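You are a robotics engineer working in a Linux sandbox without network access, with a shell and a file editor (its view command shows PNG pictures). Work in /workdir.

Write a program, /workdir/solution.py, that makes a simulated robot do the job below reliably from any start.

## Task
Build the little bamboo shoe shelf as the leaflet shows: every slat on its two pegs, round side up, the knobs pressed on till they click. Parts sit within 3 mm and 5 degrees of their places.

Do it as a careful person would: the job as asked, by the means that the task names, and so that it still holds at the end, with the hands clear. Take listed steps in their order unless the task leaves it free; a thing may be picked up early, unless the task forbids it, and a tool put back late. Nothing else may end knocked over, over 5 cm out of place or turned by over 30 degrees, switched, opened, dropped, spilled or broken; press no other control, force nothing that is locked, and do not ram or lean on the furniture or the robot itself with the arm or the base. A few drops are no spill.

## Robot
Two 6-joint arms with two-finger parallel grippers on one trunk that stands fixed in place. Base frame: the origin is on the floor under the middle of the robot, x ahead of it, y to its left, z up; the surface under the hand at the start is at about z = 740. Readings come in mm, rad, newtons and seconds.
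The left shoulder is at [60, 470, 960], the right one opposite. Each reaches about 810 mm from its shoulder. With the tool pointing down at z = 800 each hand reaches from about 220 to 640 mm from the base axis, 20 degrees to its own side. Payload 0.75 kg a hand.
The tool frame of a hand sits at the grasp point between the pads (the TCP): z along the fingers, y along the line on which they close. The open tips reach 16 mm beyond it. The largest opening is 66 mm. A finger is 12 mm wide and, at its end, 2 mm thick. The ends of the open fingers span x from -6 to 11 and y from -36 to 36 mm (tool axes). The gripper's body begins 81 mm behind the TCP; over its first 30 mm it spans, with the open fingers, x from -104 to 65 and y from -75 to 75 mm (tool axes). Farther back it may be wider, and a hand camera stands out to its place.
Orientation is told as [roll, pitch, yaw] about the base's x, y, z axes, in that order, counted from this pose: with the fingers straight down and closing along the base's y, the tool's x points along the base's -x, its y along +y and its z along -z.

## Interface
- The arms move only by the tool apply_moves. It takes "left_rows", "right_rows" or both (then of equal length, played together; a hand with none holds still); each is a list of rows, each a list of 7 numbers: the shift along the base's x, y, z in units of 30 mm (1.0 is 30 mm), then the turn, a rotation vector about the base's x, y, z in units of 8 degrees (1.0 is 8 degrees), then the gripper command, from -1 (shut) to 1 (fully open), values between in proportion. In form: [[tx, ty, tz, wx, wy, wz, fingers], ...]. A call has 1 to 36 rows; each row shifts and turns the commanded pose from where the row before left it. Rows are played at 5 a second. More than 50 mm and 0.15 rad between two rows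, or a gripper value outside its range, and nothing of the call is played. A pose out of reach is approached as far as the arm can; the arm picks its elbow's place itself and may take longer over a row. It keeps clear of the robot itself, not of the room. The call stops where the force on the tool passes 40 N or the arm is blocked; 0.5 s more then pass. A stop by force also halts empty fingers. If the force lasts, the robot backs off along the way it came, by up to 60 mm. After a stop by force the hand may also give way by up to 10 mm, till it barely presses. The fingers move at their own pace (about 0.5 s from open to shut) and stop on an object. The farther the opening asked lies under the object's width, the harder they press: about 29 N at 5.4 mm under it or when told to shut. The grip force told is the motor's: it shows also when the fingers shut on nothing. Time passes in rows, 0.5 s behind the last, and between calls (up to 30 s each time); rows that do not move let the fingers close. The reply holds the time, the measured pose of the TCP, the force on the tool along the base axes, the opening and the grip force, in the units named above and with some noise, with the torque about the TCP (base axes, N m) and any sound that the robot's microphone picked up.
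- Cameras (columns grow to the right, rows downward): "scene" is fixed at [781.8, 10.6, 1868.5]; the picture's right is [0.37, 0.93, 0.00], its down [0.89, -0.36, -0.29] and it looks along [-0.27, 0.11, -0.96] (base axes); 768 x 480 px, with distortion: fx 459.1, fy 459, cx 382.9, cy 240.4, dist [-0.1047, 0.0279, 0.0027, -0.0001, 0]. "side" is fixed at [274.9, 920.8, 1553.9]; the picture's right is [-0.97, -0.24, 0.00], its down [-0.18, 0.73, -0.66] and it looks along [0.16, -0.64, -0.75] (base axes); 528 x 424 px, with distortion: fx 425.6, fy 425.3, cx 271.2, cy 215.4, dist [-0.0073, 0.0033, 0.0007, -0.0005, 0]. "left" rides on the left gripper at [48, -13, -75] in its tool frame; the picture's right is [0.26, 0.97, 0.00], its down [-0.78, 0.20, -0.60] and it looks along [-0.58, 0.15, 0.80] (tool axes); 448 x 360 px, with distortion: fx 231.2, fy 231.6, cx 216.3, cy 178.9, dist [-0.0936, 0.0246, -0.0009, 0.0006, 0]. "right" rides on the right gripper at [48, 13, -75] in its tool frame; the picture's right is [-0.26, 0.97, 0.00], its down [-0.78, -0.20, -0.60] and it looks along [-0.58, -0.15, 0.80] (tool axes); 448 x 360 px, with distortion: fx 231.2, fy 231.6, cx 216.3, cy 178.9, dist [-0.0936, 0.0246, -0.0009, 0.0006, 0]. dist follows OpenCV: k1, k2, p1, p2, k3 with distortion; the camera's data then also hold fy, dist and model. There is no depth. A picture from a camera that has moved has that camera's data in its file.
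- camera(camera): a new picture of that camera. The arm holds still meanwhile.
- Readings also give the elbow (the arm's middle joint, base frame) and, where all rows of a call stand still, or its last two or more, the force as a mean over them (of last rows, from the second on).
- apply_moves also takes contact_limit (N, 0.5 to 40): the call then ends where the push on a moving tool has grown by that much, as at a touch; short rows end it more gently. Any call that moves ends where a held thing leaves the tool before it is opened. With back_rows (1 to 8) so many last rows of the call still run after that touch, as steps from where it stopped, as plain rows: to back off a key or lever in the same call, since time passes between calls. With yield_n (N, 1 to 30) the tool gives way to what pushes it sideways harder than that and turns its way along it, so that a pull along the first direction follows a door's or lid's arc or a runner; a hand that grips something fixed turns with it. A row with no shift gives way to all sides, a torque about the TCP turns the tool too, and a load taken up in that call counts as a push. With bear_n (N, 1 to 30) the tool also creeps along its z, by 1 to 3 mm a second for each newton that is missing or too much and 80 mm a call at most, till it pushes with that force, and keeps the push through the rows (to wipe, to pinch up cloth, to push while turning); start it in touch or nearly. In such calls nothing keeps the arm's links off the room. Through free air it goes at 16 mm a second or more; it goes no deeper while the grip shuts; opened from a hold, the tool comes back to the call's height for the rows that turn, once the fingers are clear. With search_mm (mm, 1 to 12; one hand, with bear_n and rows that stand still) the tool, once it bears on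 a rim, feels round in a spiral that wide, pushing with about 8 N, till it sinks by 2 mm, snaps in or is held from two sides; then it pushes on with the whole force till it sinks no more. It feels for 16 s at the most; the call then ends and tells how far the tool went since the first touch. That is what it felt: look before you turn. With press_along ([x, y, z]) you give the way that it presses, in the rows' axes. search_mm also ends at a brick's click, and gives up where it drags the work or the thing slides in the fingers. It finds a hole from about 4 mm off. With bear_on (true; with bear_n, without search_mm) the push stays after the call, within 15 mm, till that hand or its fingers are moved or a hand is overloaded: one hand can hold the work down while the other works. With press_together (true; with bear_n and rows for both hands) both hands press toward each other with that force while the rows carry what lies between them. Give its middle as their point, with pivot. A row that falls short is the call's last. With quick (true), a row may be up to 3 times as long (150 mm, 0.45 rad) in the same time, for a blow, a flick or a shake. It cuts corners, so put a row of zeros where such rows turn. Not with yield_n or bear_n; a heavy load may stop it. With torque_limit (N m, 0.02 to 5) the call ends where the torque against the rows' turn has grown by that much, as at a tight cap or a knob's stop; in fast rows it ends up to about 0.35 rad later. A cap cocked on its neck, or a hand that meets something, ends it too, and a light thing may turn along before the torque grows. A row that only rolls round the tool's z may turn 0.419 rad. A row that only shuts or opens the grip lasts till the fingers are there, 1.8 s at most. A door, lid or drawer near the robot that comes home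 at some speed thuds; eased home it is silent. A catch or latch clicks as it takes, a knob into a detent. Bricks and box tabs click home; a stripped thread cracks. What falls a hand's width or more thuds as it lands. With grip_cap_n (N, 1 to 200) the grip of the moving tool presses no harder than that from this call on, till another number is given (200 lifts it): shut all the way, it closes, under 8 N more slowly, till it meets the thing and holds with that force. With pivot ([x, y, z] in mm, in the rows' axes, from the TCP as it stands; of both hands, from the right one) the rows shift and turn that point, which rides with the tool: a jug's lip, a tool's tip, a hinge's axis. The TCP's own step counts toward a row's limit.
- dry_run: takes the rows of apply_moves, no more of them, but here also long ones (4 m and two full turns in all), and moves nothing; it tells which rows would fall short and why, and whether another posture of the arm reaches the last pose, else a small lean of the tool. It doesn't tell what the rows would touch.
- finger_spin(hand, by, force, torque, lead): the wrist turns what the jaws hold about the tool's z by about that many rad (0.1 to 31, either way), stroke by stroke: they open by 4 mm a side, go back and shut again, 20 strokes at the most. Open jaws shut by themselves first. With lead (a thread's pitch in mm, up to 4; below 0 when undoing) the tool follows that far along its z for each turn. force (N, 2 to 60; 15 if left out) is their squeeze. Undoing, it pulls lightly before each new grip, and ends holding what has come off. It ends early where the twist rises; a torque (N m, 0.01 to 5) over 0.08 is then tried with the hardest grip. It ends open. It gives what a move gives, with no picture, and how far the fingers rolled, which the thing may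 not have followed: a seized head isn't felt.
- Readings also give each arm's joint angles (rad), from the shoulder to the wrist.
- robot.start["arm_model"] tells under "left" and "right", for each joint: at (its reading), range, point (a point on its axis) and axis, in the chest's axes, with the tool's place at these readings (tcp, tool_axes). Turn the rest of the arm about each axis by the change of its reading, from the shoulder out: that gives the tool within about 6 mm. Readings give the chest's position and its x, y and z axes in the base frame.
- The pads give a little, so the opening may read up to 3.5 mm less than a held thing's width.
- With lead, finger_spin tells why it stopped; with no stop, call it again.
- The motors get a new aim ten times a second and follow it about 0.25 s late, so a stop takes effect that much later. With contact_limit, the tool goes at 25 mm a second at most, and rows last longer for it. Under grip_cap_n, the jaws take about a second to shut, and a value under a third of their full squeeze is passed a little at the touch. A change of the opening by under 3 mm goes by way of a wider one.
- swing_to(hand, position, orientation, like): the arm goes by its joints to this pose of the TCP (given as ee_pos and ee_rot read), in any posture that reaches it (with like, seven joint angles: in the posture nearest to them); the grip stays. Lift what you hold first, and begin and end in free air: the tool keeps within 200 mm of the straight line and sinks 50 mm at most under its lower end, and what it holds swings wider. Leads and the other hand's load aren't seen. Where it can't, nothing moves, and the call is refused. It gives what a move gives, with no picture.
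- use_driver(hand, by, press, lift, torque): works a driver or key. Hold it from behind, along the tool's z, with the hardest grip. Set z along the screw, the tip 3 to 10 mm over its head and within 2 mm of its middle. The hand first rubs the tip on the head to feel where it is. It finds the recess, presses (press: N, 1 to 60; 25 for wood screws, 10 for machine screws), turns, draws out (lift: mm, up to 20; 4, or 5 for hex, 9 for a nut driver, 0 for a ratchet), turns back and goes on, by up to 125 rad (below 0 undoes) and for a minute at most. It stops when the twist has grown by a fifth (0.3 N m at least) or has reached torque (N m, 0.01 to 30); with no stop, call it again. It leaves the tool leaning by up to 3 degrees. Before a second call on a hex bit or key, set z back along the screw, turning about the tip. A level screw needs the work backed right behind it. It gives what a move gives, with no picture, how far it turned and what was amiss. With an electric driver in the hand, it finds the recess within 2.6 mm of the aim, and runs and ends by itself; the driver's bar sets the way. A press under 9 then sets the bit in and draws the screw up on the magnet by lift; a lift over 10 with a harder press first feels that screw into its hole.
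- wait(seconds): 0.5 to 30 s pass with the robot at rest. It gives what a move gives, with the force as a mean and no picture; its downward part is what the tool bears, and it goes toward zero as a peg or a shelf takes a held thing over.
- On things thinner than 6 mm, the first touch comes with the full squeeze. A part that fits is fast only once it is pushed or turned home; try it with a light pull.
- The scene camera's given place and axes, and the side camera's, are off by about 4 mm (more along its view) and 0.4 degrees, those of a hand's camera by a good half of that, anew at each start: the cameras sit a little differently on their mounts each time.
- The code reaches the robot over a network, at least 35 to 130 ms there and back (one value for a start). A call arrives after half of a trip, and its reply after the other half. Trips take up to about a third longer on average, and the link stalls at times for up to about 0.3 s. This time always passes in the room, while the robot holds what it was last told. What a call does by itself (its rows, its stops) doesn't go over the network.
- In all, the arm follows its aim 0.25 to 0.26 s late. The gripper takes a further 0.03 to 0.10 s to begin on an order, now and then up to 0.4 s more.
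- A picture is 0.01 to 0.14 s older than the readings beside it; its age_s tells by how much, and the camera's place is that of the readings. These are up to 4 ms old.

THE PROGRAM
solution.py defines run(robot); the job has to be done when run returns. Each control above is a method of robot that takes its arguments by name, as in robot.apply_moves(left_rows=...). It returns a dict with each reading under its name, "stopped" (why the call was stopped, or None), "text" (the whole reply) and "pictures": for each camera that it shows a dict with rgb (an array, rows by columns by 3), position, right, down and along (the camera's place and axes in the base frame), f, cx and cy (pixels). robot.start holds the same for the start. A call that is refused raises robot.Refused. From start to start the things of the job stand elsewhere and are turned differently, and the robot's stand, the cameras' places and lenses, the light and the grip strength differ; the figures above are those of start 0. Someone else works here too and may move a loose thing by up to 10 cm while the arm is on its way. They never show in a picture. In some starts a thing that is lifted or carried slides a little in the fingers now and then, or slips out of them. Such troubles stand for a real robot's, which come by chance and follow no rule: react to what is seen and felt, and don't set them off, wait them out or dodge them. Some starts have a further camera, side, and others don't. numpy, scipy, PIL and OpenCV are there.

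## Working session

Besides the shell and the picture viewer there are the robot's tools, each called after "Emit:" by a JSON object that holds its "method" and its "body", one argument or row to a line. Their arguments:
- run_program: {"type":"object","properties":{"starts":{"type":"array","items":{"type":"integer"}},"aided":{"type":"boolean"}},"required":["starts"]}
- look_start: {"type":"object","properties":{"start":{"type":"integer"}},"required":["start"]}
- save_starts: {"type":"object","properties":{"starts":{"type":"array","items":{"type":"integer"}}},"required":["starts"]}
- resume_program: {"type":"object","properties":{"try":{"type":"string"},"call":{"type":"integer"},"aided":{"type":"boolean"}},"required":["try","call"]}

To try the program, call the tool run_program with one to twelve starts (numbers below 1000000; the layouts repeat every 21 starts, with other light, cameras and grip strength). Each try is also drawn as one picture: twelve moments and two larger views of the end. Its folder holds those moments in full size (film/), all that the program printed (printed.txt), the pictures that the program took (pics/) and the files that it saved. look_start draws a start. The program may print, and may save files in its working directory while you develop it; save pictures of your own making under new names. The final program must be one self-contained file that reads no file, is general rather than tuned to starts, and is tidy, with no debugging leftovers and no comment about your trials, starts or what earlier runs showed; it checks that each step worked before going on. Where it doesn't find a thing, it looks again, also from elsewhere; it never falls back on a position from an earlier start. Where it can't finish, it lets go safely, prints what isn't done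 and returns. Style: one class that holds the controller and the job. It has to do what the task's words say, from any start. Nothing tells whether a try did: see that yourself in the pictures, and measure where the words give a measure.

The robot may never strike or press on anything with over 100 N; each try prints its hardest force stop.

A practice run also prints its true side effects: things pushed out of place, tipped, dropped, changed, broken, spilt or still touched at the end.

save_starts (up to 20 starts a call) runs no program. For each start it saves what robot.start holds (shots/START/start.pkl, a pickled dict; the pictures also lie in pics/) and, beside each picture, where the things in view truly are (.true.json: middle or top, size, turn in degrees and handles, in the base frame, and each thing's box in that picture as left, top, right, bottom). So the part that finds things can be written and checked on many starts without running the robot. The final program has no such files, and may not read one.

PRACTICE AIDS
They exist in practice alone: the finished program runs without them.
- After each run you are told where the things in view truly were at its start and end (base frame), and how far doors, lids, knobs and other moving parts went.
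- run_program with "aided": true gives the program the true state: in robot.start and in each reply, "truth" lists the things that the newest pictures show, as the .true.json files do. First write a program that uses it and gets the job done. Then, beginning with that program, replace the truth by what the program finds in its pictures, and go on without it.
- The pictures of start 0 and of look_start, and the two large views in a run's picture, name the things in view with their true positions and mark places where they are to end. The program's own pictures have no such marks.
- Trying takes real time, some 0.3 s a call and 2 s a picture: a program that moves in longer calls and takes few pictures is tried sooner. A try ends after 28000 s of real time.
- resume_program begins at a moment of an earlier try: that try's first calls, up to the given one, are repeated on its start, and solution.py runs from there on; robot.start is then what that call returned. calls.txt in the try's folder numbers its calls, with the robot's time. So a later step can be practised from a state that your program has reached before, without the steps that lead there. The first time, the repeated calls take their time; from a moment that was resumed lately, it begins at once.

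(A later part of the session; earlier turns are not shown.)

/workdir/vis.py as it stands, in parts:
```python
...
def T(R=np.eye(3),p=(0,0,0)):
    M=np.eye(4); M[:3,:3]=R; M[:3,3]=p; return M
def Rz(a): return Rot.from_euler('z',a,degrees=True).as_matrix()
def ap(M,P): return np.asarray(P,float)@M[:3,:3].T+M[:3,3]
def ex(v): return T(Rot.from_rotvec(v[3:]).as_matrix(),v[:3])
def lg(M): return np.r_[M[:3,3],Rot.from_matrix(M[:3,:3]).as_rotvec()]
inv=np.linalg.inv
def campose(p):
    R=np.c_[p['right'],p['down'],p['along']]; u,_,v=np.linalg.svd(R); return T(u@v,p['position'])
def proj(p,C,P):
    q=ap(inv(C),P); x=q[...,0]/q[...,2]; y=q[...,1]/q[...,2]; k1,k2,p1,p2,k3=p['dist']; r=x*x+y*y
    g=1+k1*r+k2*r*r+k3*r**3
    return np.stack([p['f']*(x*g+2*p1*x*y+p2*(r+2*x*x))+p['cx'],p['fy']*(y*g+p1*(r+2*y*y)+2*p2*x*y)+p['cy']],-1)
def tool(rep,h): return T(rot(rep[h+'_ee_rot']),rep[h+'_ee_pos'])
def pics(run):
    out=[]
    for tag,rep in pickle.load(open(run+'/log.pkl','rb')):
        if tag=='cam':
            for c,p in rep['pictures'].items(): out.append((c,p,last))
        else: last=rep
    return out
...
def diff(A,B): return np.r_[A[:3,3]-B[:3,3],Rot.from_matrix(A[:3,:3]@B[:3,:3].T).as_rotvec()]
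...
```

View /workdir/v/a.png

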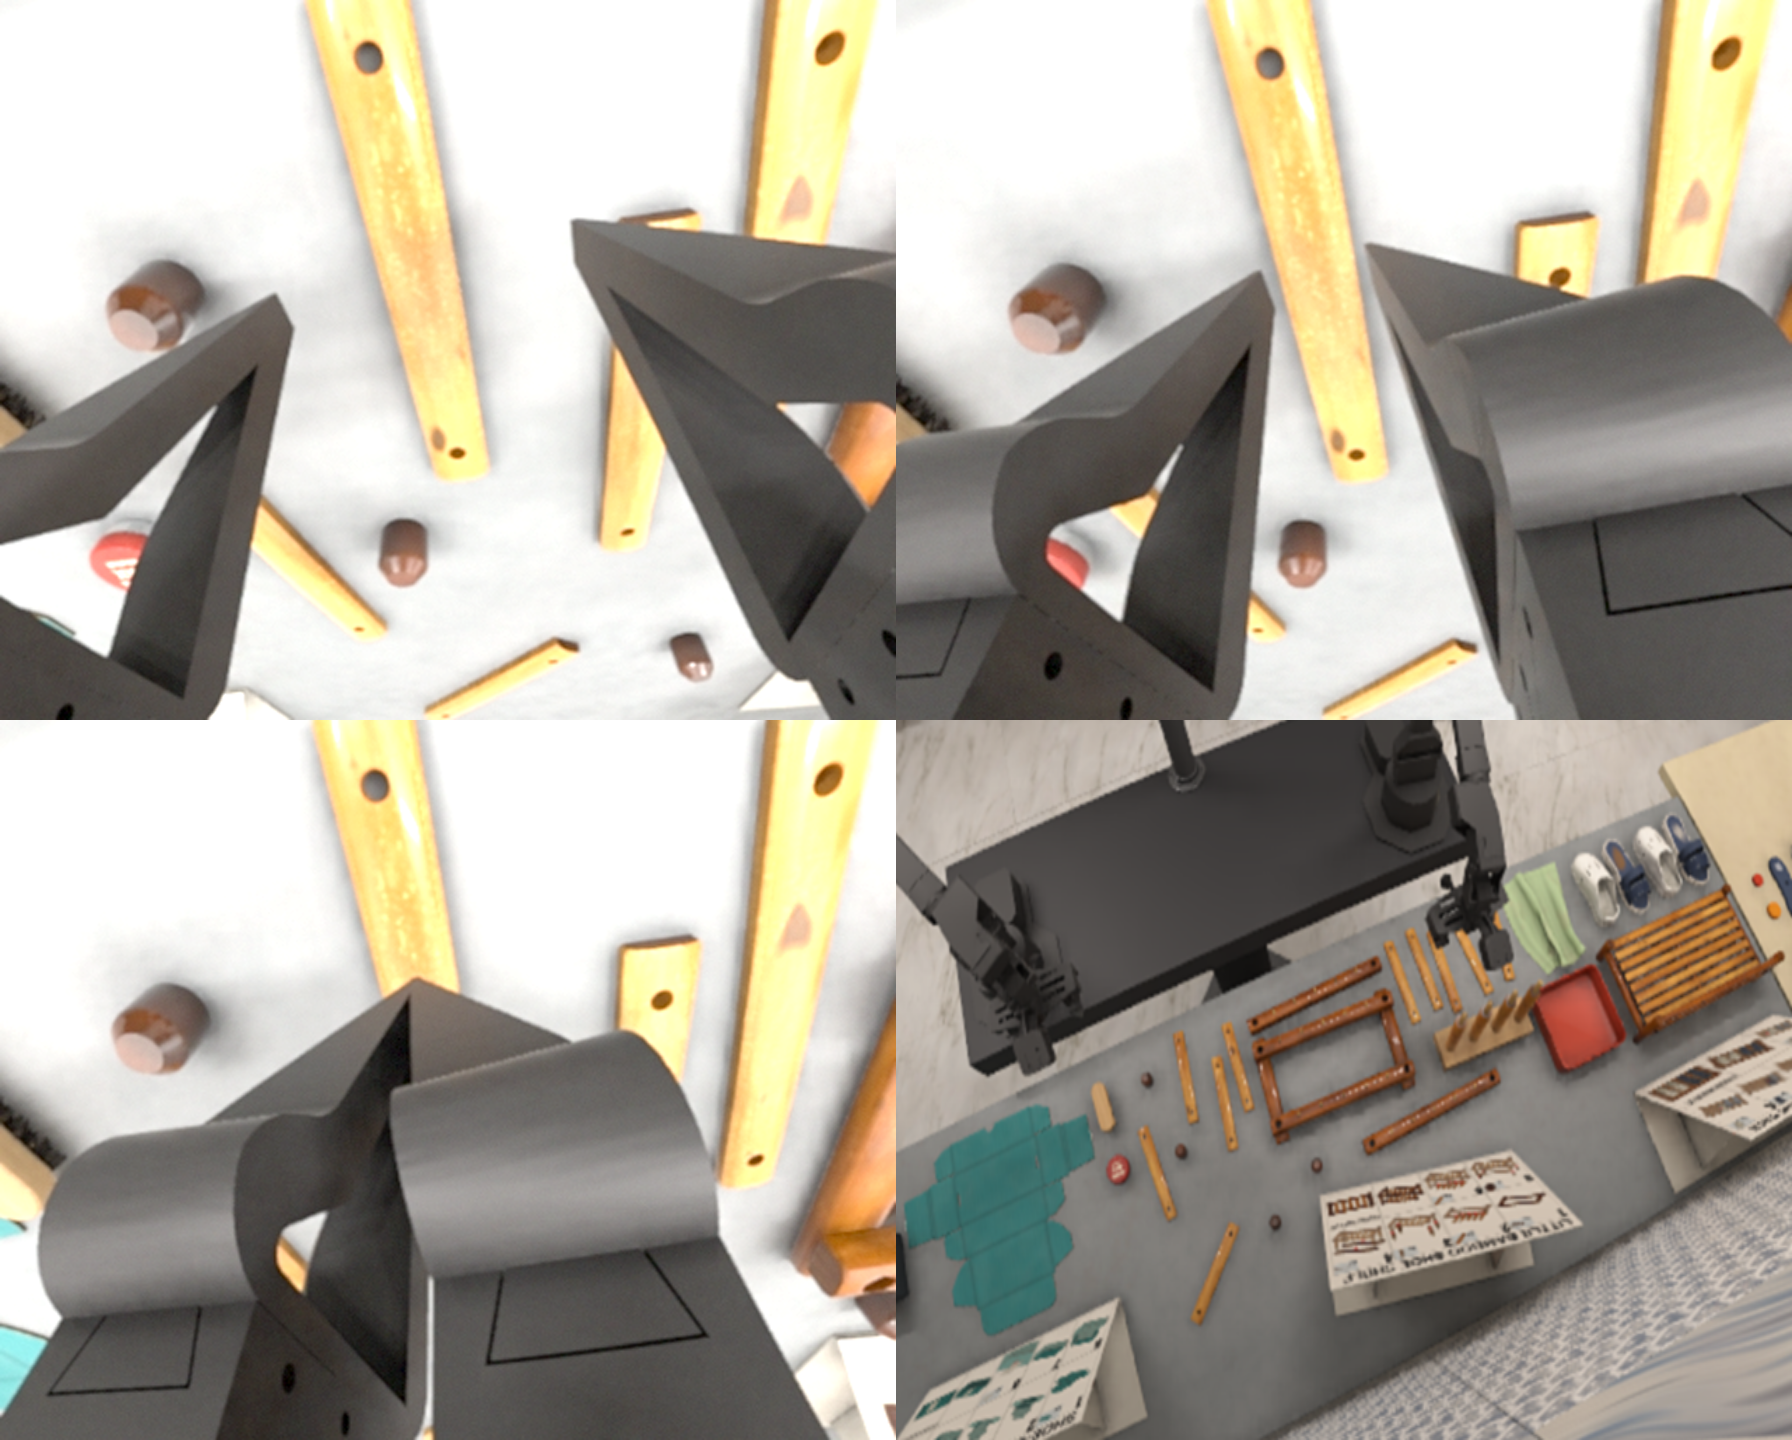

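```bash
cd /workdir; cat > t5.py <<'E'
from vis import *
np.set_printoptions(suppress=True,linewidth=200,precision=1)
P=pics('runs/004_start0'); c,p,rep=P[-2]; C=inv(tool(rep,c))@campose(p)
K=np.array([[p['f'],0,p['cx']],[0,p['fy'],p['cy']],[0,0,1]])
def ray(u): 
    x=cv2.undistortPoints(np.array([[[u[0]/2-.25,u[1]/2-.25]]],float),K,np.array(p['dist']))[0,0]; d=C[:3,:3]@np.r_[x,1]; return d/np.linalg.norm(d)
def tri(obs):
    A=[];b=[]
    for s,o,u in obs:
        d=ray(u); o_=C[:3,3]-[0,s*o/2,0]; M=np.eye(3)-np.outer(d,d); A.append(M); b.append(M@o_)
    A=np.vstack(A);b=np.concatenate(b); x=np.linalg.lstsq(A,b,rcond=None)[0]; return x,np.abs(A@x-b).max().round(2)
print('A-',tri([(-1,66.1,(276,294)),(-1,23.2,(363,271)),(-1,0,(414,260))]))
print('A+',tri([(1,66.1,(572,220)),(1,23.2,(470,243)),(1,0,(414,260))]))
print('B-',tri([(-1,66.1,(293,328)),(-1,23.2,(378,306))]))
print('B+',tri([(1,66.1,(575,262)),(1,23.2,(476,283))]))
print('apex',tri([(-1,66.1,(256,367)),(-1,23.2,(355,343))]))
print('win far',tri([(-1,66.1,(185,697)),(-1,23.2,(319,693)),(-1,0,(405,682))]))
print('far base',tri([(-1,66.1,(224,680)),(-1,23.2,(346,680))]))
print('neck',tri([(-1,66.1,(70,447)),(-1,23.2,(225,416)),(-1,0,(330,392))]))
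print('neck+',tri([(1,66.1,(752,303)),(1,23.2,(545,343))]))
print('basecorner',tri([(-1,23.2,(120,595)),(-1,0,(255,582))]))
print('base round in',tri([(-1,23.2,(98,510)),(-1,0,(236,495))]))
print('base round top',tri([(-1,23.2,(160,420)),(-1,0,(280,396))]))
print('base+ out top',tri([(1,23.2,(800,276)),(1,0,(622,310))]))
print('base+ in top',tri([(1,23.2,(558,338)),(1,0,(394,372))]))
print('base+ corner',tri([(1,23.2,(622,530)),(1,0,(428,556))]))
# outer edge: plane through the rays
for s,obs in ((-1,[(66.1,(276,294),(0,440)),(23.2,(363,271),(130,418)),(0,(414,260),(210,398))]),(1,[(66.1,(572,220),(896,252)),(23.2,(470,243),(690,298)),(0,(414,260),(570,322))])):
    N=[];b=[]
    for o,u,v in obs:
        n=np.cross(ray(u),ray(v)); n/=np.linalg.norm(n); N.append(n); b.append(n@(C[:3,3]-[0,s*o/2,0]))
    N=np.array(N);b=np.array(b)
    for z in (16,-20,-50): print(s,z,np.linalg.lstsq(N[:,:2],b-N[:,2]*z,rcond=None)[0])
E
python3 t5.py
```

```text
A- (array([ 7.3, -1.8, 18. ]), np.float64(0.2))
A+ (array([ 8.7, -1.1, 15. ]), np.float64(0.35))
B- (array([-1.2, -1.1, 16.5]), np.float64(0.16))
B+ (array([-0.6, -1.5, 15.1]), np.float64(0.16))
apex (array([ 2.2, -2.7, -2.4]), np.float64(0.12))
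win far (array([-16.9,  -7.7, -54.6]), np.float64(0.31))
far base (array([-25.4,  -8.2, -50.1]), np.float64(0.5))
neck (array([ 20.9,  -4.5, -40.7]), np.float64(0.18))
neck+ (array([ 17.1,   5.9, -35.1]), np.float64(0.16))
basecorner (array([ 20.6,  -6.6, -59.6]), np.float64(0.02))
base round in (array([ 26.5,  -5.8, -56.4]), np.float64(0.16))
base round top (array([ 26.8,  -5. , -47.4]), np.float64(0.04))
base+ out top (array([ 28.9,  21.3, -49.1]), np.float64(0.11))
base+ in top (array([ 28.1,   5.2, -49.3]), np.float64(0.02))
base+ corner (array([ 21.7,   6.1, -60. ]), np.float64(0.09))
-1 16 [ 8.2 -1.1]
-1 -20 [ 17.2 -12.1]
-1 -50 [ 24.8 -21.3]
1 16 [ 9.  -2.6]
1 -20 [16.1 13.9]
1 -50 [21.9 27.6]
```

```bash
cd /workdir; cat > core.py <<'E'
import numpy as np, cv2
from types import SimpleNamespace as NS
from scipy.spatial import ConvexHull
from scipy.ndimage import gaussian_filter1d
from vis import *
TABLE,DARK,LIGHT,PEG,HOLE,POST,KNOB,BLOCK,HAND,DOWEL=range(10)
COL=np.array([(128,128,128),(125,62,27),(200,142,60),(165,128,75),(32,20,12),(150,88,32),(62,38,30),(170,132,82),(34,34,34),(170,135,80)],float)
def contrast():
    W=np.zeros((len(COL),len(COL),3))
    for a,ca in enumerate(COL):
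        for b,cb in enumerate(COL):
            if a!=b:
                S=0.25**2*(np.outer(ca,ca)+np.outer(cb,cb))+8**2*np.eye(3)+8**2
                w=np.linalg.solve(S,ca-cb); d2=w@(ca-cb)
                if d2>3: W[a,b]=w/d2
    return W
W=contrast()
D0=dict(rl=162,rw=14,rh=20,ra=4,rb=5,rc=0.5,rcb=2,hy=144,hr=6.6,py=48,pr=3,pt=1.5,pc=3,ph=30,
 sx=70,fz=16,cl=95,cw=14,cy=144,ch=16,ca=3,cb=4,
 sl=85,sw=11.5,sh=8.6,sa=3,sb=5,sc=0.8,shr=3.8,
 ot=19,ob=124,oh=164,orr=11.7,odr=5.8,odt=3.5,odc=4,
 kr=11.5,kh=30,kc=8,kt=7,bl=112,bw=32,bh=26,bz=7,bp=56,
 fa=8.5,fb=-2,ft=2,fx=17,fy=13,fi=3,ff=-14)
def lathe(prof,x=0,y=0,n=16):
    a=np.arange(n)*2*np.pi/n; k=2/(1+np.cos(np.pi/n))
    return np.array([(x+r*k*np.cos(t),y+r*k*np.sin(t),z) for r,z in prof for t in a])
def bar(prof,l,along,at=0,z=0):
    return np.array([((at+s*w,e*l,z+h) if along==1 else (e*l,at+s*w,z+h)) for w,h in prof for s in(-1,1) for e in(-1,1)])
def solids(D):
    d=NS(**D)
    def rail(x,z):
        prof=[(d.rw-d.rcb,0),(d.rw,d.rcb),(d.rw,d.rh-d.ra),(d.rw-d.rb*.35,d.rh-d.rc-(d.ra-d.rc)*.3),(d.rw-d.rb,d.rh-d.rc),(2,d.rh)]
        S=[(bar(prof,d.rl,1,x,z),DARK,1)]
        S+=[(lathe([(d.hr,z+d.rh-.1),(d.hr,z+d.rh+.1)],x,s*d.hy,20),HOLE,1) for s in(-1,1)]
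        S+=[(lathe([(d.pr,z+d.rh-1),(d.pr,z+d.ph-d.pc),(d.pt,z+d.ph)],x,k*d.py,12),PEG,1) for k in range(-2,3)]
        return S
    cp=[(d.cw-d.rcb,0),(d.cw,d.rcb),(d.cw,d.ch-d.ca),(d.cw-d.cb*.35,d.ch-d.ca*.3),(d.cw-d.cb,d.ch)]
    sp=[(d.sw,0),(d.sw,d.sh-d.sa),(d.sw-d.sb*.35,d.sh-d.sc-(d.sa-d.sc)*.35),(d.sw-d.sb,d.sh-d.sc),(2,d.sh)]
    def finger(s):
        w=np.array([(d.fa,0,16),(d.fb,0,16),(d.fa,d.ft,16),(d.fb,d.ft,16)]+[(d.fa+(x-d.fa)*1.5,d.ft+(d.fy-d.ft)*1.5,-38) for x in (d.fx,)]+[(d.fa+(d.fx-d.fa)*1.5,d.fi*1.5,-38),(d.fb+(d.ff-d.fb)*1.5,d.fi*1.5,-38),(d.fb+(d.ff-d.fb)*1.5,d.ft+(d.fy-d.ft)*1.5,-38)])
        b=np.array([(x,y,z) for x,z in((22,-34),(30,-45),(30,-58),(24,-90),(-27,-90),(-27,-50),(-21,-34)) for y in(4,25)])
        return [(w*[1,s,1],HAND,1),(b*[1,s,1],HAND,0)]
    return dict(rail=rail(0,0),frame=rail(-d.sx,d.fz)+rail(d.sx,d.fz)+[(bar(cp,d.cl,0,s*d.cy),DARK,1) for s in(-1,1)],
      slat=[(bar(sp,d.sl,0),LIGHT,1)]+[(lathe([(d.shr,d.sh-.2),(d.shr,d.sh+.1)],s*d.sx,0,16),HOLE,1) for s in(-1,1)],
      post=[(lathe([(d.orr,d.ot),(d.orr,d.ob)],n=24),POST,1),(lathe([(d.odr,d.ob-1),(d.odr,d.oh-d.odc),(d.odt,d.oh)]),DOWEL,1),(lathe([(d.odt,0),(d.odr,d.odc),(d.odr,d.ot+1)]),DOWEL,1)],
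      knob=[(lathe([(d.kr,0),(d.kr,d.kh-d.kc),(d.kt,d.kh)],n=24),KNOB,1)],
      holder=[(bar([(d.bw,0),(d.bw,d.bh)],d.bl,1),BLOCK,1)],fm=finger(-1),fp=finger(1))
def shape(sol):
    s=NS(planes=[],ball=[],mat=[]); rows=[]; off=0
    for k,(V,mat,sharp) in enumerate(sol):
        h=ConvexHull(V); eq=h.equations
        s.planes.append(np.unique(eq.round(4),axis=0)); c=(V.min(0)+V.max(0))/2; s.ball.append(np.r_[c,np.linalg.norm(V-c,axis=1).max()]); s.mat.append(mat)
        for f,(tri,nb) in enumerate(zip(h.simplices,h.neighbors)):
            for c,g in enumerate(nb):
                if sharp and g>f and eq[f,:3]@eq[g,:3]<0.99999:
                    i,j=np.delete(tri,c); L=np.linalg.norm(V[j]-V[i]); n=max(1,round(L/1.5))
                    if L<0.5: continue
                    for t in (np.arange(n)+.5)/n: rows.append(np.r_[V[i]+t*(V[j]-V[i]),(V[j]-V[i])/L,eq[f,:3],eq[g,:3],k,off+i,off+j,t])
        off+=len(V)
    s.rows=np.array(rows); s.V=np.vstack([v[0] for v in sol]); return s
def shapes(D): return {k:shape(v) for k,v in solids(D).items()}
def unit(v): return v/np.linalg.norm(v,axis=-1,keepdims=True)
def outline(p,C,parts,gap=3):
    """parts: list of (shape,pose)"""
    eye=C[:3,3]; out=[]; Ci=inv(C); h,w=p['rgb'].shape[:2]
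    for k,(s,M) in enumerate(parts):
        r=s.rows; v=r[:,:3]-ap(inv(M),eye)
        i=np.nonzero(((v*r[:,6:9]).sum(1)>0)!=((v*r[:,9:12]).sum(1)>0))[0]
        N=unit(np.cross(r[i,3:6],v[i])); N*=np.sign((N*(r[i,6:9]+r[i,9:12])).sum(1))[:,None]
        out.append(np.c_[ap(M,r[i,:3]),r[i,3:6]@M[:3,:3].T,N@M[:3,:3].T,np.full(len(i),k),r[i,12],np.array(s.mat)[r[i,12].astype(int)],i])
    o=np.vstack(out); q=ap(Ci,o[:,:3]); o=o[(q[:,2]>15)&(np.hypot(q[:,0],q[:,1])<1.5*q[:,2])]
    u=proj(p,C,o[:,:3]); ok=(u>4).all(1)&(u<[w-5,h-5]).all(1); o=o[ok]; u=u[ok]
    _,i=np.unique(np.c_[u//gap,o[:,9:11]],axis=0,return_index=True); o=o[i]; u=u[i]
    X,t,N=o[:,:3],o[:,3:6],o[:,6:9]; part,sol,mat,row=o[:,9:].astype(int).T
    n=unit(proj(p,C,X+.05*t)-u)[:,::-1]*[1,-1]; n*=np.sign((n*(proj(p,C,X+.05*N)-u)).sum(1))[:,None]
    dist=np.linalg.norm(X-eye,axis=1); side=N*(dist*2.5/p['f'])[:,None]
    rays=unit(np.vstack([X,X+side,X-side])-eye); depth=np.full(len(rays),1e5); hit=np.zeros(len(rays),int); own=np.tile(part*100+sol,3)
    for k,(s,M) in enumerate(parts):
        e=ap(inv(M),eye); d=rays@M[:3,:3]
        for j,(pl,b,m) in enumerate(zip(s.planes,s.ball,s.mat)):
            c=b[:3]-e; i=np.nonzero((c@c-(d@c)**2<b[3]**2)&(own!=k*100+j))[0]
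            if not len(i): continue
            den=d[i]@pl[:,:3].T; tt=-(pl[:,:3]@e+pl[:,3])/np.where(np.abs(den)<1e-9,1e-9,den)
            t0=np.where(den<0,tt,0).max(1); t1=np.where(den>=0,tt,1e5).min(1)
            g=(t0<t1)&(t0<depth[i]); depth[i[g]]=t0[g]; hit[i[g]]=m
    depth=depth.reshape(3,-1); other=hit.reshape(3,-1)[1]
    ok=(depth[0]>dist-1.2)&(depth[1:].min(0)>dist-6-dist*7/p['f'])&W[mat,other].any(1)
    return NS(X=X[ok],u=u[ok],n=n[ok],part=part[ok],mat=mat[ok],other=other[ok],row=row[ok],sol=sol[ok])
def balance(p,C):
    im=p['rgb'].astype(np.float32); g=np.mgrid[260:690:10,-500:600:10].reshape(2,-1).T; P=np.c_[g,np.full(len(g),740)]
    q=ap(inv(C),P); P=P[(q[:,2]>15)&(np.hypot(q[:,0],q[:,1])<1.4*q[:,2])]; u=proj(p,C,P).round().astype(int)
    u=u[(u>=0).all(1)&(u<im.shape[1::-1]).all(1)]; c=im[u[:,1],u[:,0]]; c=c[(np.ptp(c,axis=1)<0.25*c.max(1))&(c.max(1)>65)]
    return im*(128/np.median(c,axis=0)) if len(c)>20 else im
def search(im,o,u,reach):
    L=int(np.ceil(reach))+4; s=np.arange(-L,L+1.); t=o.n[:,::-1]*[1,-1]; prof=0
    for k in(-1,0,1):
        m=(u[:,None]+s[None,:,None]*o.n[:,None]+k*t[:,None]).astype(np.float32)
        prof=prof+cv2.remap(im,m[...,0],m[...,1],cv2.INTER_LINEAR,borderMode=cv2.BORDER_REPLICATE)/3
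    g=-gaussian_filter1d((prof*W[o.mat,o.other][:,None]).sum(2),1.0,axis=1,order=1,mode='nearest')*4
    a,b,c=g[:,:-2],g[:,1:-1],g[:,2:]; s=s[1:-1]
    sc=np.where((b>=a)&(b>c)&(np.abs(s)<=reach+.5)&(b>0.15),b*np.exp(-.5*(s/reach)**2),0)
    j=sc.argmax(1); i=np.arange(len(j)); a,b,c=a[i,j],b[i,j],c[i,j]
    off=s[j]+.5*(a-c)/np.minimum(a-2*b+c,-1e-6)
    return off,np.where(sc[i,j]>0,np.minimum(b,0.8)/0.8,0)
def response(im,o,sig):
    b=cv2.GaussianBlur(im,(0,0),sig); gy,gx=np.gradient(b,axis=(0,1)); G=np.concatenate([gx,gy],2); w=W[o.mat,o.other]
    k=-np.c_[w*o.n[:,:1],w*o.n[:,1:]]*2.5*np.hypot(sig,1.2)
    def f(u):
        u=u.astype(np.float32); return np.clip((cv2.remap(G[...,:3].copy(),u[...,0],u[...,1],1)*k[:,:3]+cv2.remap(G[...,3:].copy(),u[...,0],u[...,1],1)*k[:,3:]).sum(-1),-.3,.8)
    return f
def grad(p,C,o):
    """d(n.u)/dX"""
    u=proj(p,C,o.X); return np.stack([((proj(p,C,o.X+.01*e)-u)*o.n).sum(1)*100 for e in np.eye(3)],1)
def move(M,v):
    return T(Rot.from_rotvec(v[3:]).as_matrix()@M[:3,:3],M[:3,3]+v[:3])
def coarse(p,im,C,parts,nw,span=7):
    o=outline(p,C,parts,6); k=o.part<nw; o=NS(**{a:b[k] for a,b in vars(o).items()})
    f=response(im,o,3); a=np.radians(np.arange(-span,span+.1,1.0)); cand=np.array([(x,y,z) for x in a for y in a for z in np.radians([-3,0,3])])
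    Cs=[C@T(R) for R in Rot.from_rotvec(cand).as_matrix()]
    sc=f(np.array([proj(p,c,o.X) for c in Cs])).mean(1); return Cs[sc.argmax()],sc.max()
def draw(p,o,off=None,w=None,sc=2):
    im=cv2.resize(p['rgb'][:,:,::-1],None,fx=sc,fy=sc,interpolation=cv2.INTER_CUBIC)
    for i,u in enumerate(o.u):
        c=(0,255,0) if off is None or (w[i]>0 and abs(off[i])<1) else (0,255,255) if w[i]>0 else (0,0,255)
        cv2.circle(im,tuple(int(round(((x+.5)*sc-.5)*8)) for x in u),6,c,-1,cv2.LINE_AA,3)
    return im
E
cat > ba0.py <<'E'
from core import *; from mont import mont
import sys,time
np.set_printoptions(suppress=True,linewidth=200,precision=2)
def truth_parts(st):
    out=[];posts=[]
    for t in st:
        c=t['centre']; n=t['name']
        if n=='shelf frame': out.append(['frame',T(Rz(t['yaw']+90),(c[0],c[1],740))])
        if n=='top rail': out.append(['rail',T(Rz(t['yaw']+90),(c[0],c[1],740))])
        if n=='bamboo slat': out.append(['slat',T(Rz(t['yaw']+90),(c[0],c[1],740))])
        if n=='bamboo post': posts.append(np.array(c[:2])); yaw=t['yaw']
    posts.append(2*posts[2]-posts[1]-(posts[2]-2*posts[1]+posts[0])/2)
    out+=[['post',T(p=(*c,747))] for c in posts]; out.append(['holder',T(Rz(yaw+90),(*np.mean(posts,0),740))])
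    return out
def fit(p,im,C,parts,nw,sched=(12,8,5,3,3)):
    for r in sched:
        o=outline(p,C,parts); off,w=search(im,o,o.u,r); g=grad(p,C,o); J=-np.c_[g,np.cross(o.X-C[:3,3],g)]; w=w*(o.part<nw); d=np.zeros(6)
        for it in range(6):
            ww=w/(1+((off-J@d)/(r/4))**2); d=np.linalg.solve((J.T*ww)@J+np.diag([.01]*3+[400]*3),(J.T*ww)@off)
        C=move(C,d)
    return C,o,off,w
def fingers(S,X,op): return [(S['fm'],X@T(p=(0,-op/2,0))),(S['fp'],X@T(p=(0,op/2,0)))]
if __name__=='__main__':
    S=shapes(D0); data=[]
    for run in ('runs/004_start0','runs/005_start3','runs/005_start19'):
        P=pics(run); parts=truth_parts(json.load(open(f"shots/{run.split('start')[1]}/pics/000_scene.true.json"))['things']); views=[]; ims=[]; mnt={}
        for h in('left','right'): mnt[h]=np.median([lg(inv(tool(rep,c))@campose(p)) for c,p,rep in P if c==h],0)
        for c,p,rep in P:
            if c not in mnt: continue
            t=time.time()
            C=campose(p); im=balance(p,C); pl=[(S[k],M) for k,M in parts]; X=C@inv(ex(mnt[c]))
            C,sc=coarse(p,im,C,pl+fingers(S,X,rep[c+'_opening']),len(pl))
            for sch in((12,8),(5,3,3)): C,o,off,w=fit(p,im,C,pl+fingers(S,C@inv(ex(mnt[c])),rep[c+'_opening']),len(pl),sch)
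            d=diff(C,campose(p)); k=o.part<len(pl); good=np.mean(((w>0)&(abs(off)<1.2))[k])
            if good<.6 or len(views)%9==0: print(c,len(views),round(sc,2),len(off),round(good,2),d[:3],np.degrees(d[3:]),round(time.time()-t,1))
            views.append(dict(h=c,p=p,rep=rep,C=C,good=good,mnt=mnt[c])); ims.append(draw(p,o,off,w))
        data.append(dict(run=run,parts=parts,views=views))
        if '004' in run: cv2.imwrite('v/a.png',np.vstack([np.hstack([ims[1],ims[3]]),np.hstack([ims[8],ims[16]])]))
    pickle.dump(data,open('ba0.pkl','wb'))
E
rm -f v/a.png; python3 ba0.py
```

```text
left 0 0.56 1538 0.74 [0.47 4.33 0.6 ] [-2.1   2.04  2.42] 0.5
left 2 0.41 1013 0.45 [3.21 0.15 2.17] [-1.63  1.83  4.13] 0.3
left 9 0.44 1295 0.86 [ 4.12  4.65 -0.08] [-2.94  0.28  4.33] 0.3
left 0 0.39 781 0.55 [-4.83 -0.06 -1.12] [-1.74 -2.87 -0.2 ] 0.2
left 1 0.47 1053 0.56 [-4.58 -3.07 -1.72] [-0.82 -2.43  0.66] 0.3
left 6 0.37 828 0.59 [-4.91 -5.86 -0.18] [-0.09 -2.75  1.54] 0.2
left 9 0.41 955 0.59 [-4.64 -2.16 -2.4 ] [-0.84 -2.17 -0.42] 0.3
left 12 0.47 974 0.59 [-4.93 -4.37  3.82] [-0.57 -2.59  0.46] 0.3
left 18 0.5 1185 0.7 [-2.52 -5.03 -2.13] [-1.35 -1.93  0.24] 0.3
right 27 0.4 1014 0.67 [-6.66  4.38  4.52] [ 3.51  0.22 -3.15] 0.3
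right 30 0.34 1083 0.59 [-4.77  5.29  5.83] [ 3.86  1.05 -3.39] 0.3
right 36 0.27 862 0.79 [4.76 6.33 5.05] [ 4.    1.41 -3.42] 0.2
right 45 0.44 1108 0.8 [-1.2   0.57 11.33] [ 4.64  0.65 -3.08] 0.3
left 0 0.23 1206 0.69 [ 1.17 -5.35  0.52] [ 3.04 -2.46 -4.82] 0.3
left 9 0.26 1131 0.77 [-0.94 -3.07 -2.72] [ 2.75 -2.76 -5.07] 0.3
left 18 0.27 1007 0.77 [-0.81 -4.56 -0.01] [ 2.58 -3.1  -4.94] 0.3
right 27 0.42 758 0.82 [-3.86  6.06  2.74] [ 0.13 -2.94  0.4 ] 0.2
right 36 0.47 630 0.75 [-6.05 10.35 -0.95] [-0.15 -3.77 -0.33] 0.2
right 45 0.43 1138 0.61 [-7.32 10.79  6.02] [-0.69 -2.77  0.08] 0.3
```

View /workdir/v/a.png

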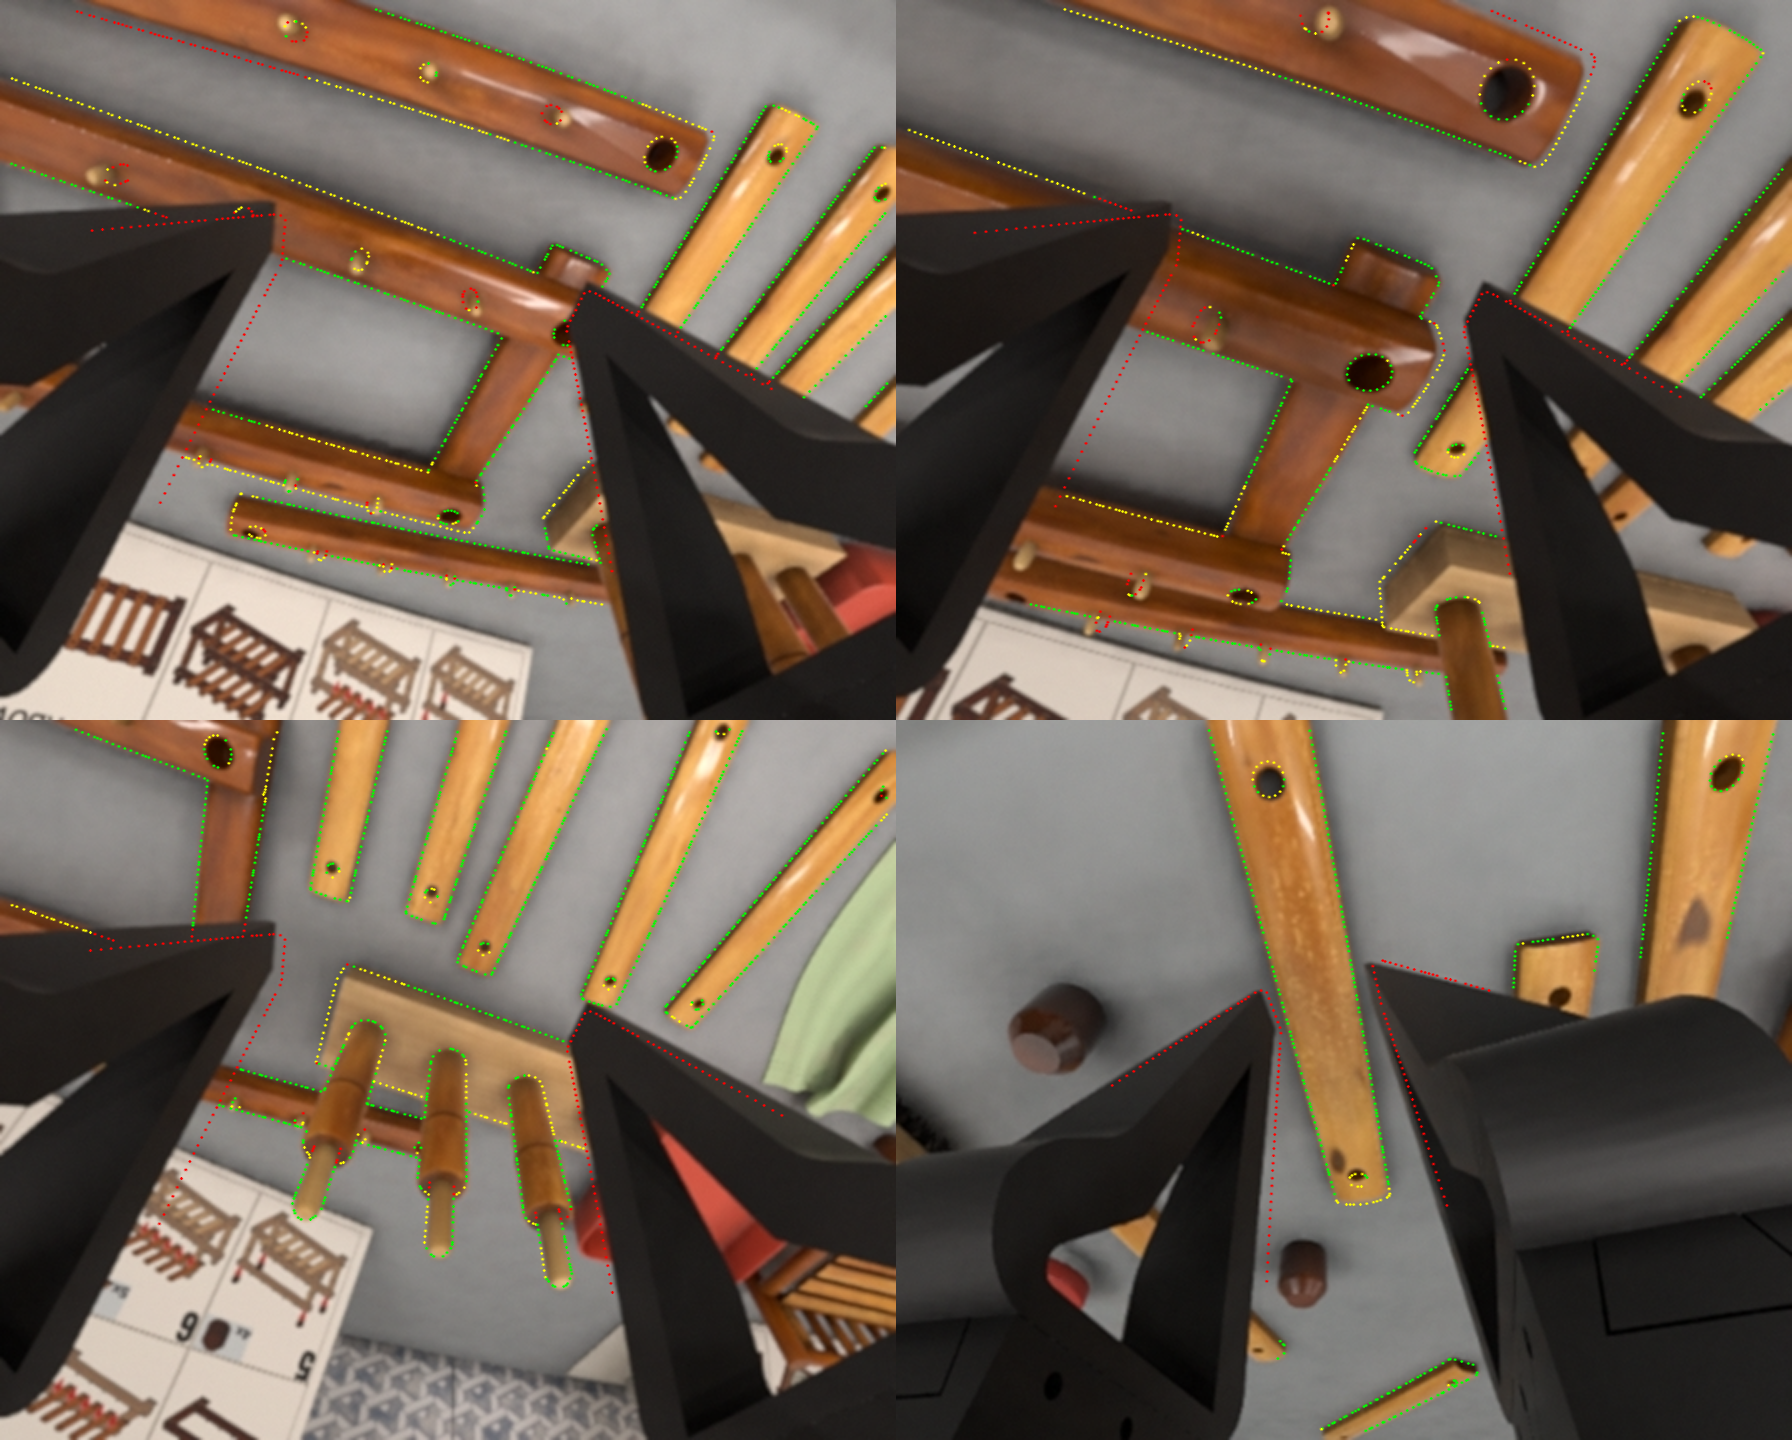

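```bash
cd /workdir; cat > ba1.py <<'E'
from ba0 import *
import scipy.sparse as sp
data=pickle.load(open('ba0.pkl','rb'))
D=dict(D0); D['py']=50
def back(p,C,u,z):
    K=np.array([[p['f'],0,p['cx']],[0,p['fy'],p['cy']],[0,0,1]])
    x=cv2.undistortPoints(np.array([[u]],float),K,np.array(p['dist']))[0,0]; d=C[:3,:3]@np.r_[x,1]; return C[:3,3]+d*(z-C[2,3])/d[2]
p=pickle.load(open('shots/0/start.pkl','rb'))['pictures']['scene']; C=campose(p); S=shapes(D)
C,*_=fit(p,balance(p,C),C,[(S[k],M) for k,M in data[0]['parts']],99,(6,4,3,2))
for u in [(214.7,239),(244,287),(360,296.3),(324.3,334)]: data[0]['parts'].append(['knob',T(p=(*back(p,C,u,755)[:2],740))])
fixed={'rl','ot','bz','bp'}; names=[k for k in D if k not in fixed]
idx={}; n=len(names)
def al(key,m):
    global n
    if key not in idx: idx[key]=n; n+=m
    return idx[key]
for r,d in enumerate(data):
    d['mount']={v['h']:ex(v['mnt']) for v in d['views']}; d['m0']=dict(d['mount'])
    for h in d['mount']: al((r,h),6)
    for k in range(len(d['parts'])): al((r,'p',k),6)
    for i,v in enumerate(d['views']): al((r,'v',i),6); v['im']=balance(v['p'],v['C'])
    for h in d['mount']: al((r,h,'b'),10)
bias=np.zeros(n)
for it,reach in enumerate((8,6,5,4,3,3,2.5,2.5,2,2,2)):
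    S=shapes(D); dV={}
    for a,k in enumerate(names):
        s2=solids({**D,k:D[k]+.01})
        for kind in S: dV.setdefault(kind,[]).append((np.vstack([x[0] for x in s2[kind]])-S[kind].V)*100)
    dV={k:np.array(v) for k,v in dV.items()}
    Js=[];offs=[];ws=[]; mats=[]
    for r,d in enumerate(data):
        for i,v in enumerate(d['views']):
            h=v['h']; C=v['C']; p=v['p']; X=C@inv(d['mount'][h]); nw=len(d['parts']); kinds=[k for k,M in d['parts']]+['fm','fp']
            pl=[(S[k],M) for k,M in d['parts']]+fingers(S,X,v['rep'][h+'_opening'])
            o=outline(p,C,pl); b=bias[idx[(r,h,'b')]+o.mat]; off,w=search(v['im'],o,o.u+b[:,None]*o.n,reach); g=grad(p,C,o); v['o']=(o,off,w)
            J=np.zeros((len(off),n),np.float32); J[np.arange(len(off)),idx[(r,h,'b')]+o.mat]=1
            for k in np.unique(o.part):
                m=o.part==k; s,M=pl[k]; rr=s.rows[o.row[m]]; a,bb,t=rr[:,13].astype(int),rr[:,14].astype(int),rr[:,15:16]
                dv=dV[kinds[k]]; J[m,:len(names)]=np.einsum('dnk,nk->nd',dv[:,a]*(1-t)+dv[:,bb]*t,g[m]@M[:3,:3])
                Jc=-np.c_[g[m],np.cross(o.X[m]-C[:3,3],g[m])]
                if k<nw:
                    j=idx[(r,'p',k)]; J[m,j:j+6]=np.c_[g[m],np.cross(o.X[m]-M[:3,3],g[m])]; j=idx[(r,'v',i)]; J[m,j:j+6]=Jc
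                else:
                    j=idx[(r,h)]; J[m,j:j+6]=np.c_[Jc[:,:3]@X[:3,:3],Jc[:,3:]@X[:3,:3]]
            Js.append(sp.csr_matrix(J)); offs.append(off); ws.append(w); mats.append(o.mat)
    J=sp.vstack(Js).tocsr().astype(float); off=np.concatenate(offs); w=np.concatenate(ws); mat=np.concatenate(mats)
    pr=np.zeros(n); e=np.zeros(n); pr[:len(names)]=20; e[:len(names)]=[0.3*(D0[k]-D[k]) if k!='py' else 0 for k in names]
    for key,j in idx.items():
        if key[1]=='p': pr[j:j+6]=[1e4,1e4,1e8,1e12,1e12,1e8] if key[2]==0 else [.1,.1,1e8,1e12,1e12,1e3]
        elif key[1]=='v': pr[j:j+6]=[.01]*3+[400]*3
        elif key[-1]=='b': pr[j:j+10]=300; e[j:j+10]=-bias[j:j+10]
        else: pr[j:j+6]=[3]*3+[1e6]*3; e[j:j+6]=diff(data[key[0]]['m0'][key[1]],data[key[0]]['mount'][key[1]])
    x=np.zeros(n)
    for k in range(4):
        ww=w/(1+((off-J@x)/(reach/4))**2); A=J.T.multiply(ww).tocsr(); x=np.linalg.solve((A@J).toarray()+np.diag(pr),A@off+pr*e)
    for a,k in enumerate(names): D[k]+=x[a]
    for k in ('rc','sc','rcb'): D[k]=max(D[k],0.2)
    for key,j in idx.items():
        d=data[key[0]]
        if key[1]=='p': d['parts'][key[2]][1]=move(d['parts'][key[2]][1],x[j:j+6])
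        elif key[1]=='v': d['views'][key[2]]['C']=move(d['views'][key[2]]['C'],x[j:j+6])
        elif key[-1]=='b': bias[j:j+10]+=x[j:j+10]
        else: d['mount'][key[1]]=move(d['mount'][key[1]],x[j:j+6])
    print(it,[(m,round(np.mean(w[mat==m]>0),2).item(),round(np.median(abs(off[(mat==m)&(w>0)])),2).item()) for m in np.unique(mat).tolist()] if it in(0,10) else '')
print({k:round(float(v),2) for k,v in D.items()})
for r,d in enumerate(data):
    for h in d['mount']: j=idx[(r,h,'b')]; e=diff(d['mount'][h],d['m0'][h]); print(r,h,bias[j+1:j+10],e[:3],np.degrees(e[3:]))
cols={m:[] for m in range(10)}
for d in data:
    for v in d['views']:
        o,off,w=v['o']; u=(o.u-2*o.n).round().astype(int); c=v['im'][u[:,1],u[:,0]]
        for m in range(10): cols[m].append(c[(o.mat==m)&(w>0)])
for m in range(1,10): print(m,np.median(np.vstack(cols[m]),0).round(0),np.percentile(np.vstack(cols[m])[:,0],[10,90]).round(0))
v=data[0]['views']; ims=[draw(v[i]['p'],*v[i]['o']) for i in (3,9,15)]+[draw(data[2]['views'][36]['p'],*data[2]['views'][36]['o'])]
cv2.imwrite('v/a.png',np.vstack([np.hstack(ims[:2]),np.hstack(ims[2:])]))
for d in data:
    for v in d['views']: del v['im']
pickle.dump((D,data),open('ba1.pkl','wb'))
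E
rm -f v/a.png; time python3 ba1.py
```

```text
0 [(1, 0.99, 0.71), (2, 1.0, 0.23), (3, 0.94, 1.33), (4, 0.98, 0.97), (5, 0.96, 0.38), (6, 0.99, 1.27), (7, 0.97, 0.94), (8, 0.94, 1.68), (9, 0.97, 0.52)]
1 
2 
3 
4 
5 
6 
7 
8 
9 
10 [(1, 0.99, 0.22), (2, 1.0, 0.13), (3, 0.91, 0.36), (4, 0.97, 0.28), (5, 0.95, 0.17), (6, 0.97, 0.25), (7, 0.97, 0.09), (8, 0.97, 0.1), (9, 0.89, 0.18)]
{'rl': 162.0, 'rw': 13.27, 'rh': 19.63, 'ra': 6.11, 'rb': 2.64, 'rc': 2.25, 'rcb': 0.64, 'hy': 145.42, 'hr': 6.41, 'py': 50.17, 'pr': 2.57, 'pt': 1.93, 'pc': 2.07, 'ph': 30.24, 'sx': 68.17, 'fz': 15.73, 'cl': 93.95, 'cw': 14.63, 'cy': 145.65, 'ch': 14.13, 'ca': 2.93, 'cb': 5.3, 'sl': 85.0, 'sw': 11.73, 'sh': 8.39, 'sa': 3.34, 'sb': 4.72, 'sc': 0.65, 'shr': 3.34, 'ot': 19.0, 'ob': 125.92, 'oh': 163.85, 'orr': 11.57, 'odr': 5.35, 'odt': 3.77, 'odc': 3.84, 'kr': 11.27, 'kh': 27.9, 'kc': 8.07, 'kt': 5.32, 'bl': 111.21, 'bw': 33.8, 'bh': 25.2, 'bz': 7.0, 'bp': 56.0, 'fa': 8.74, 'fb': -1.14, 'ft': 1.76, 'fx': 16.55, 'fy': 15.15, 'fi': 3.14, 'ff': -13.3}
0 left [-0.07 -0.06  0.03 -0.09  0.01 -0.03  0.02 -0.05 -0.02] [-2.57  1.68  1.88] [-0.01 -0.07 -0.08]
0 right [-0.06 -0.05 -0.02  0.03  0.   -0.07  0.   -0.01  0.  ] [ 0.94  1.21 -1.01] [ 0.01 -0.02 -0.01]
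1 left [ 0.01  0.01 -0.   -0.    0.04  0.   -0.    0.07  0.02] [-1.04  1.32 -1.96] [-0.13 -0.19 -0.03]
1 right [-0.2  -0.08  0.   -0.09 -0.05  0.    0.02 -0.02 -0.01] [-0.04  0.71 -1.12] [-0.08  0.04  0.02]
2 left [ 0.01 -0.04  0.07  0.03  0.06  0.   -0.01  0.01  0.  ] [-0.1  -0.12  1.36] [ 0.05  0.12 -0.11]
2 right [-0.16 -0.1   0.04 -0.05 -0.11  0.   -0.03 -0.02 -0.01] [ 0.07 -0.22 -3.36] [-0.18  0.05  0.17]
1 [111.  65.  37.] [ 70. 141.]
2 [161. 115.  65.] [ 81. 200.]
3 [154. 121.  80.] [114. 196.]
4 [51. 23.  2.] [34. 94.]
5 [114.  70.  34.] [ 77. 143.]
6 [60. 46. 39.] [ 31. 105.]
7 [113.  90.  65.] [ 87. 169.]
8 [44. 39. 37.] [33. 54.]
9 [152. 120.  78.] [123. 181.]
real	2m4.536s
user	1m59.759s
sys	0m4.728s
```

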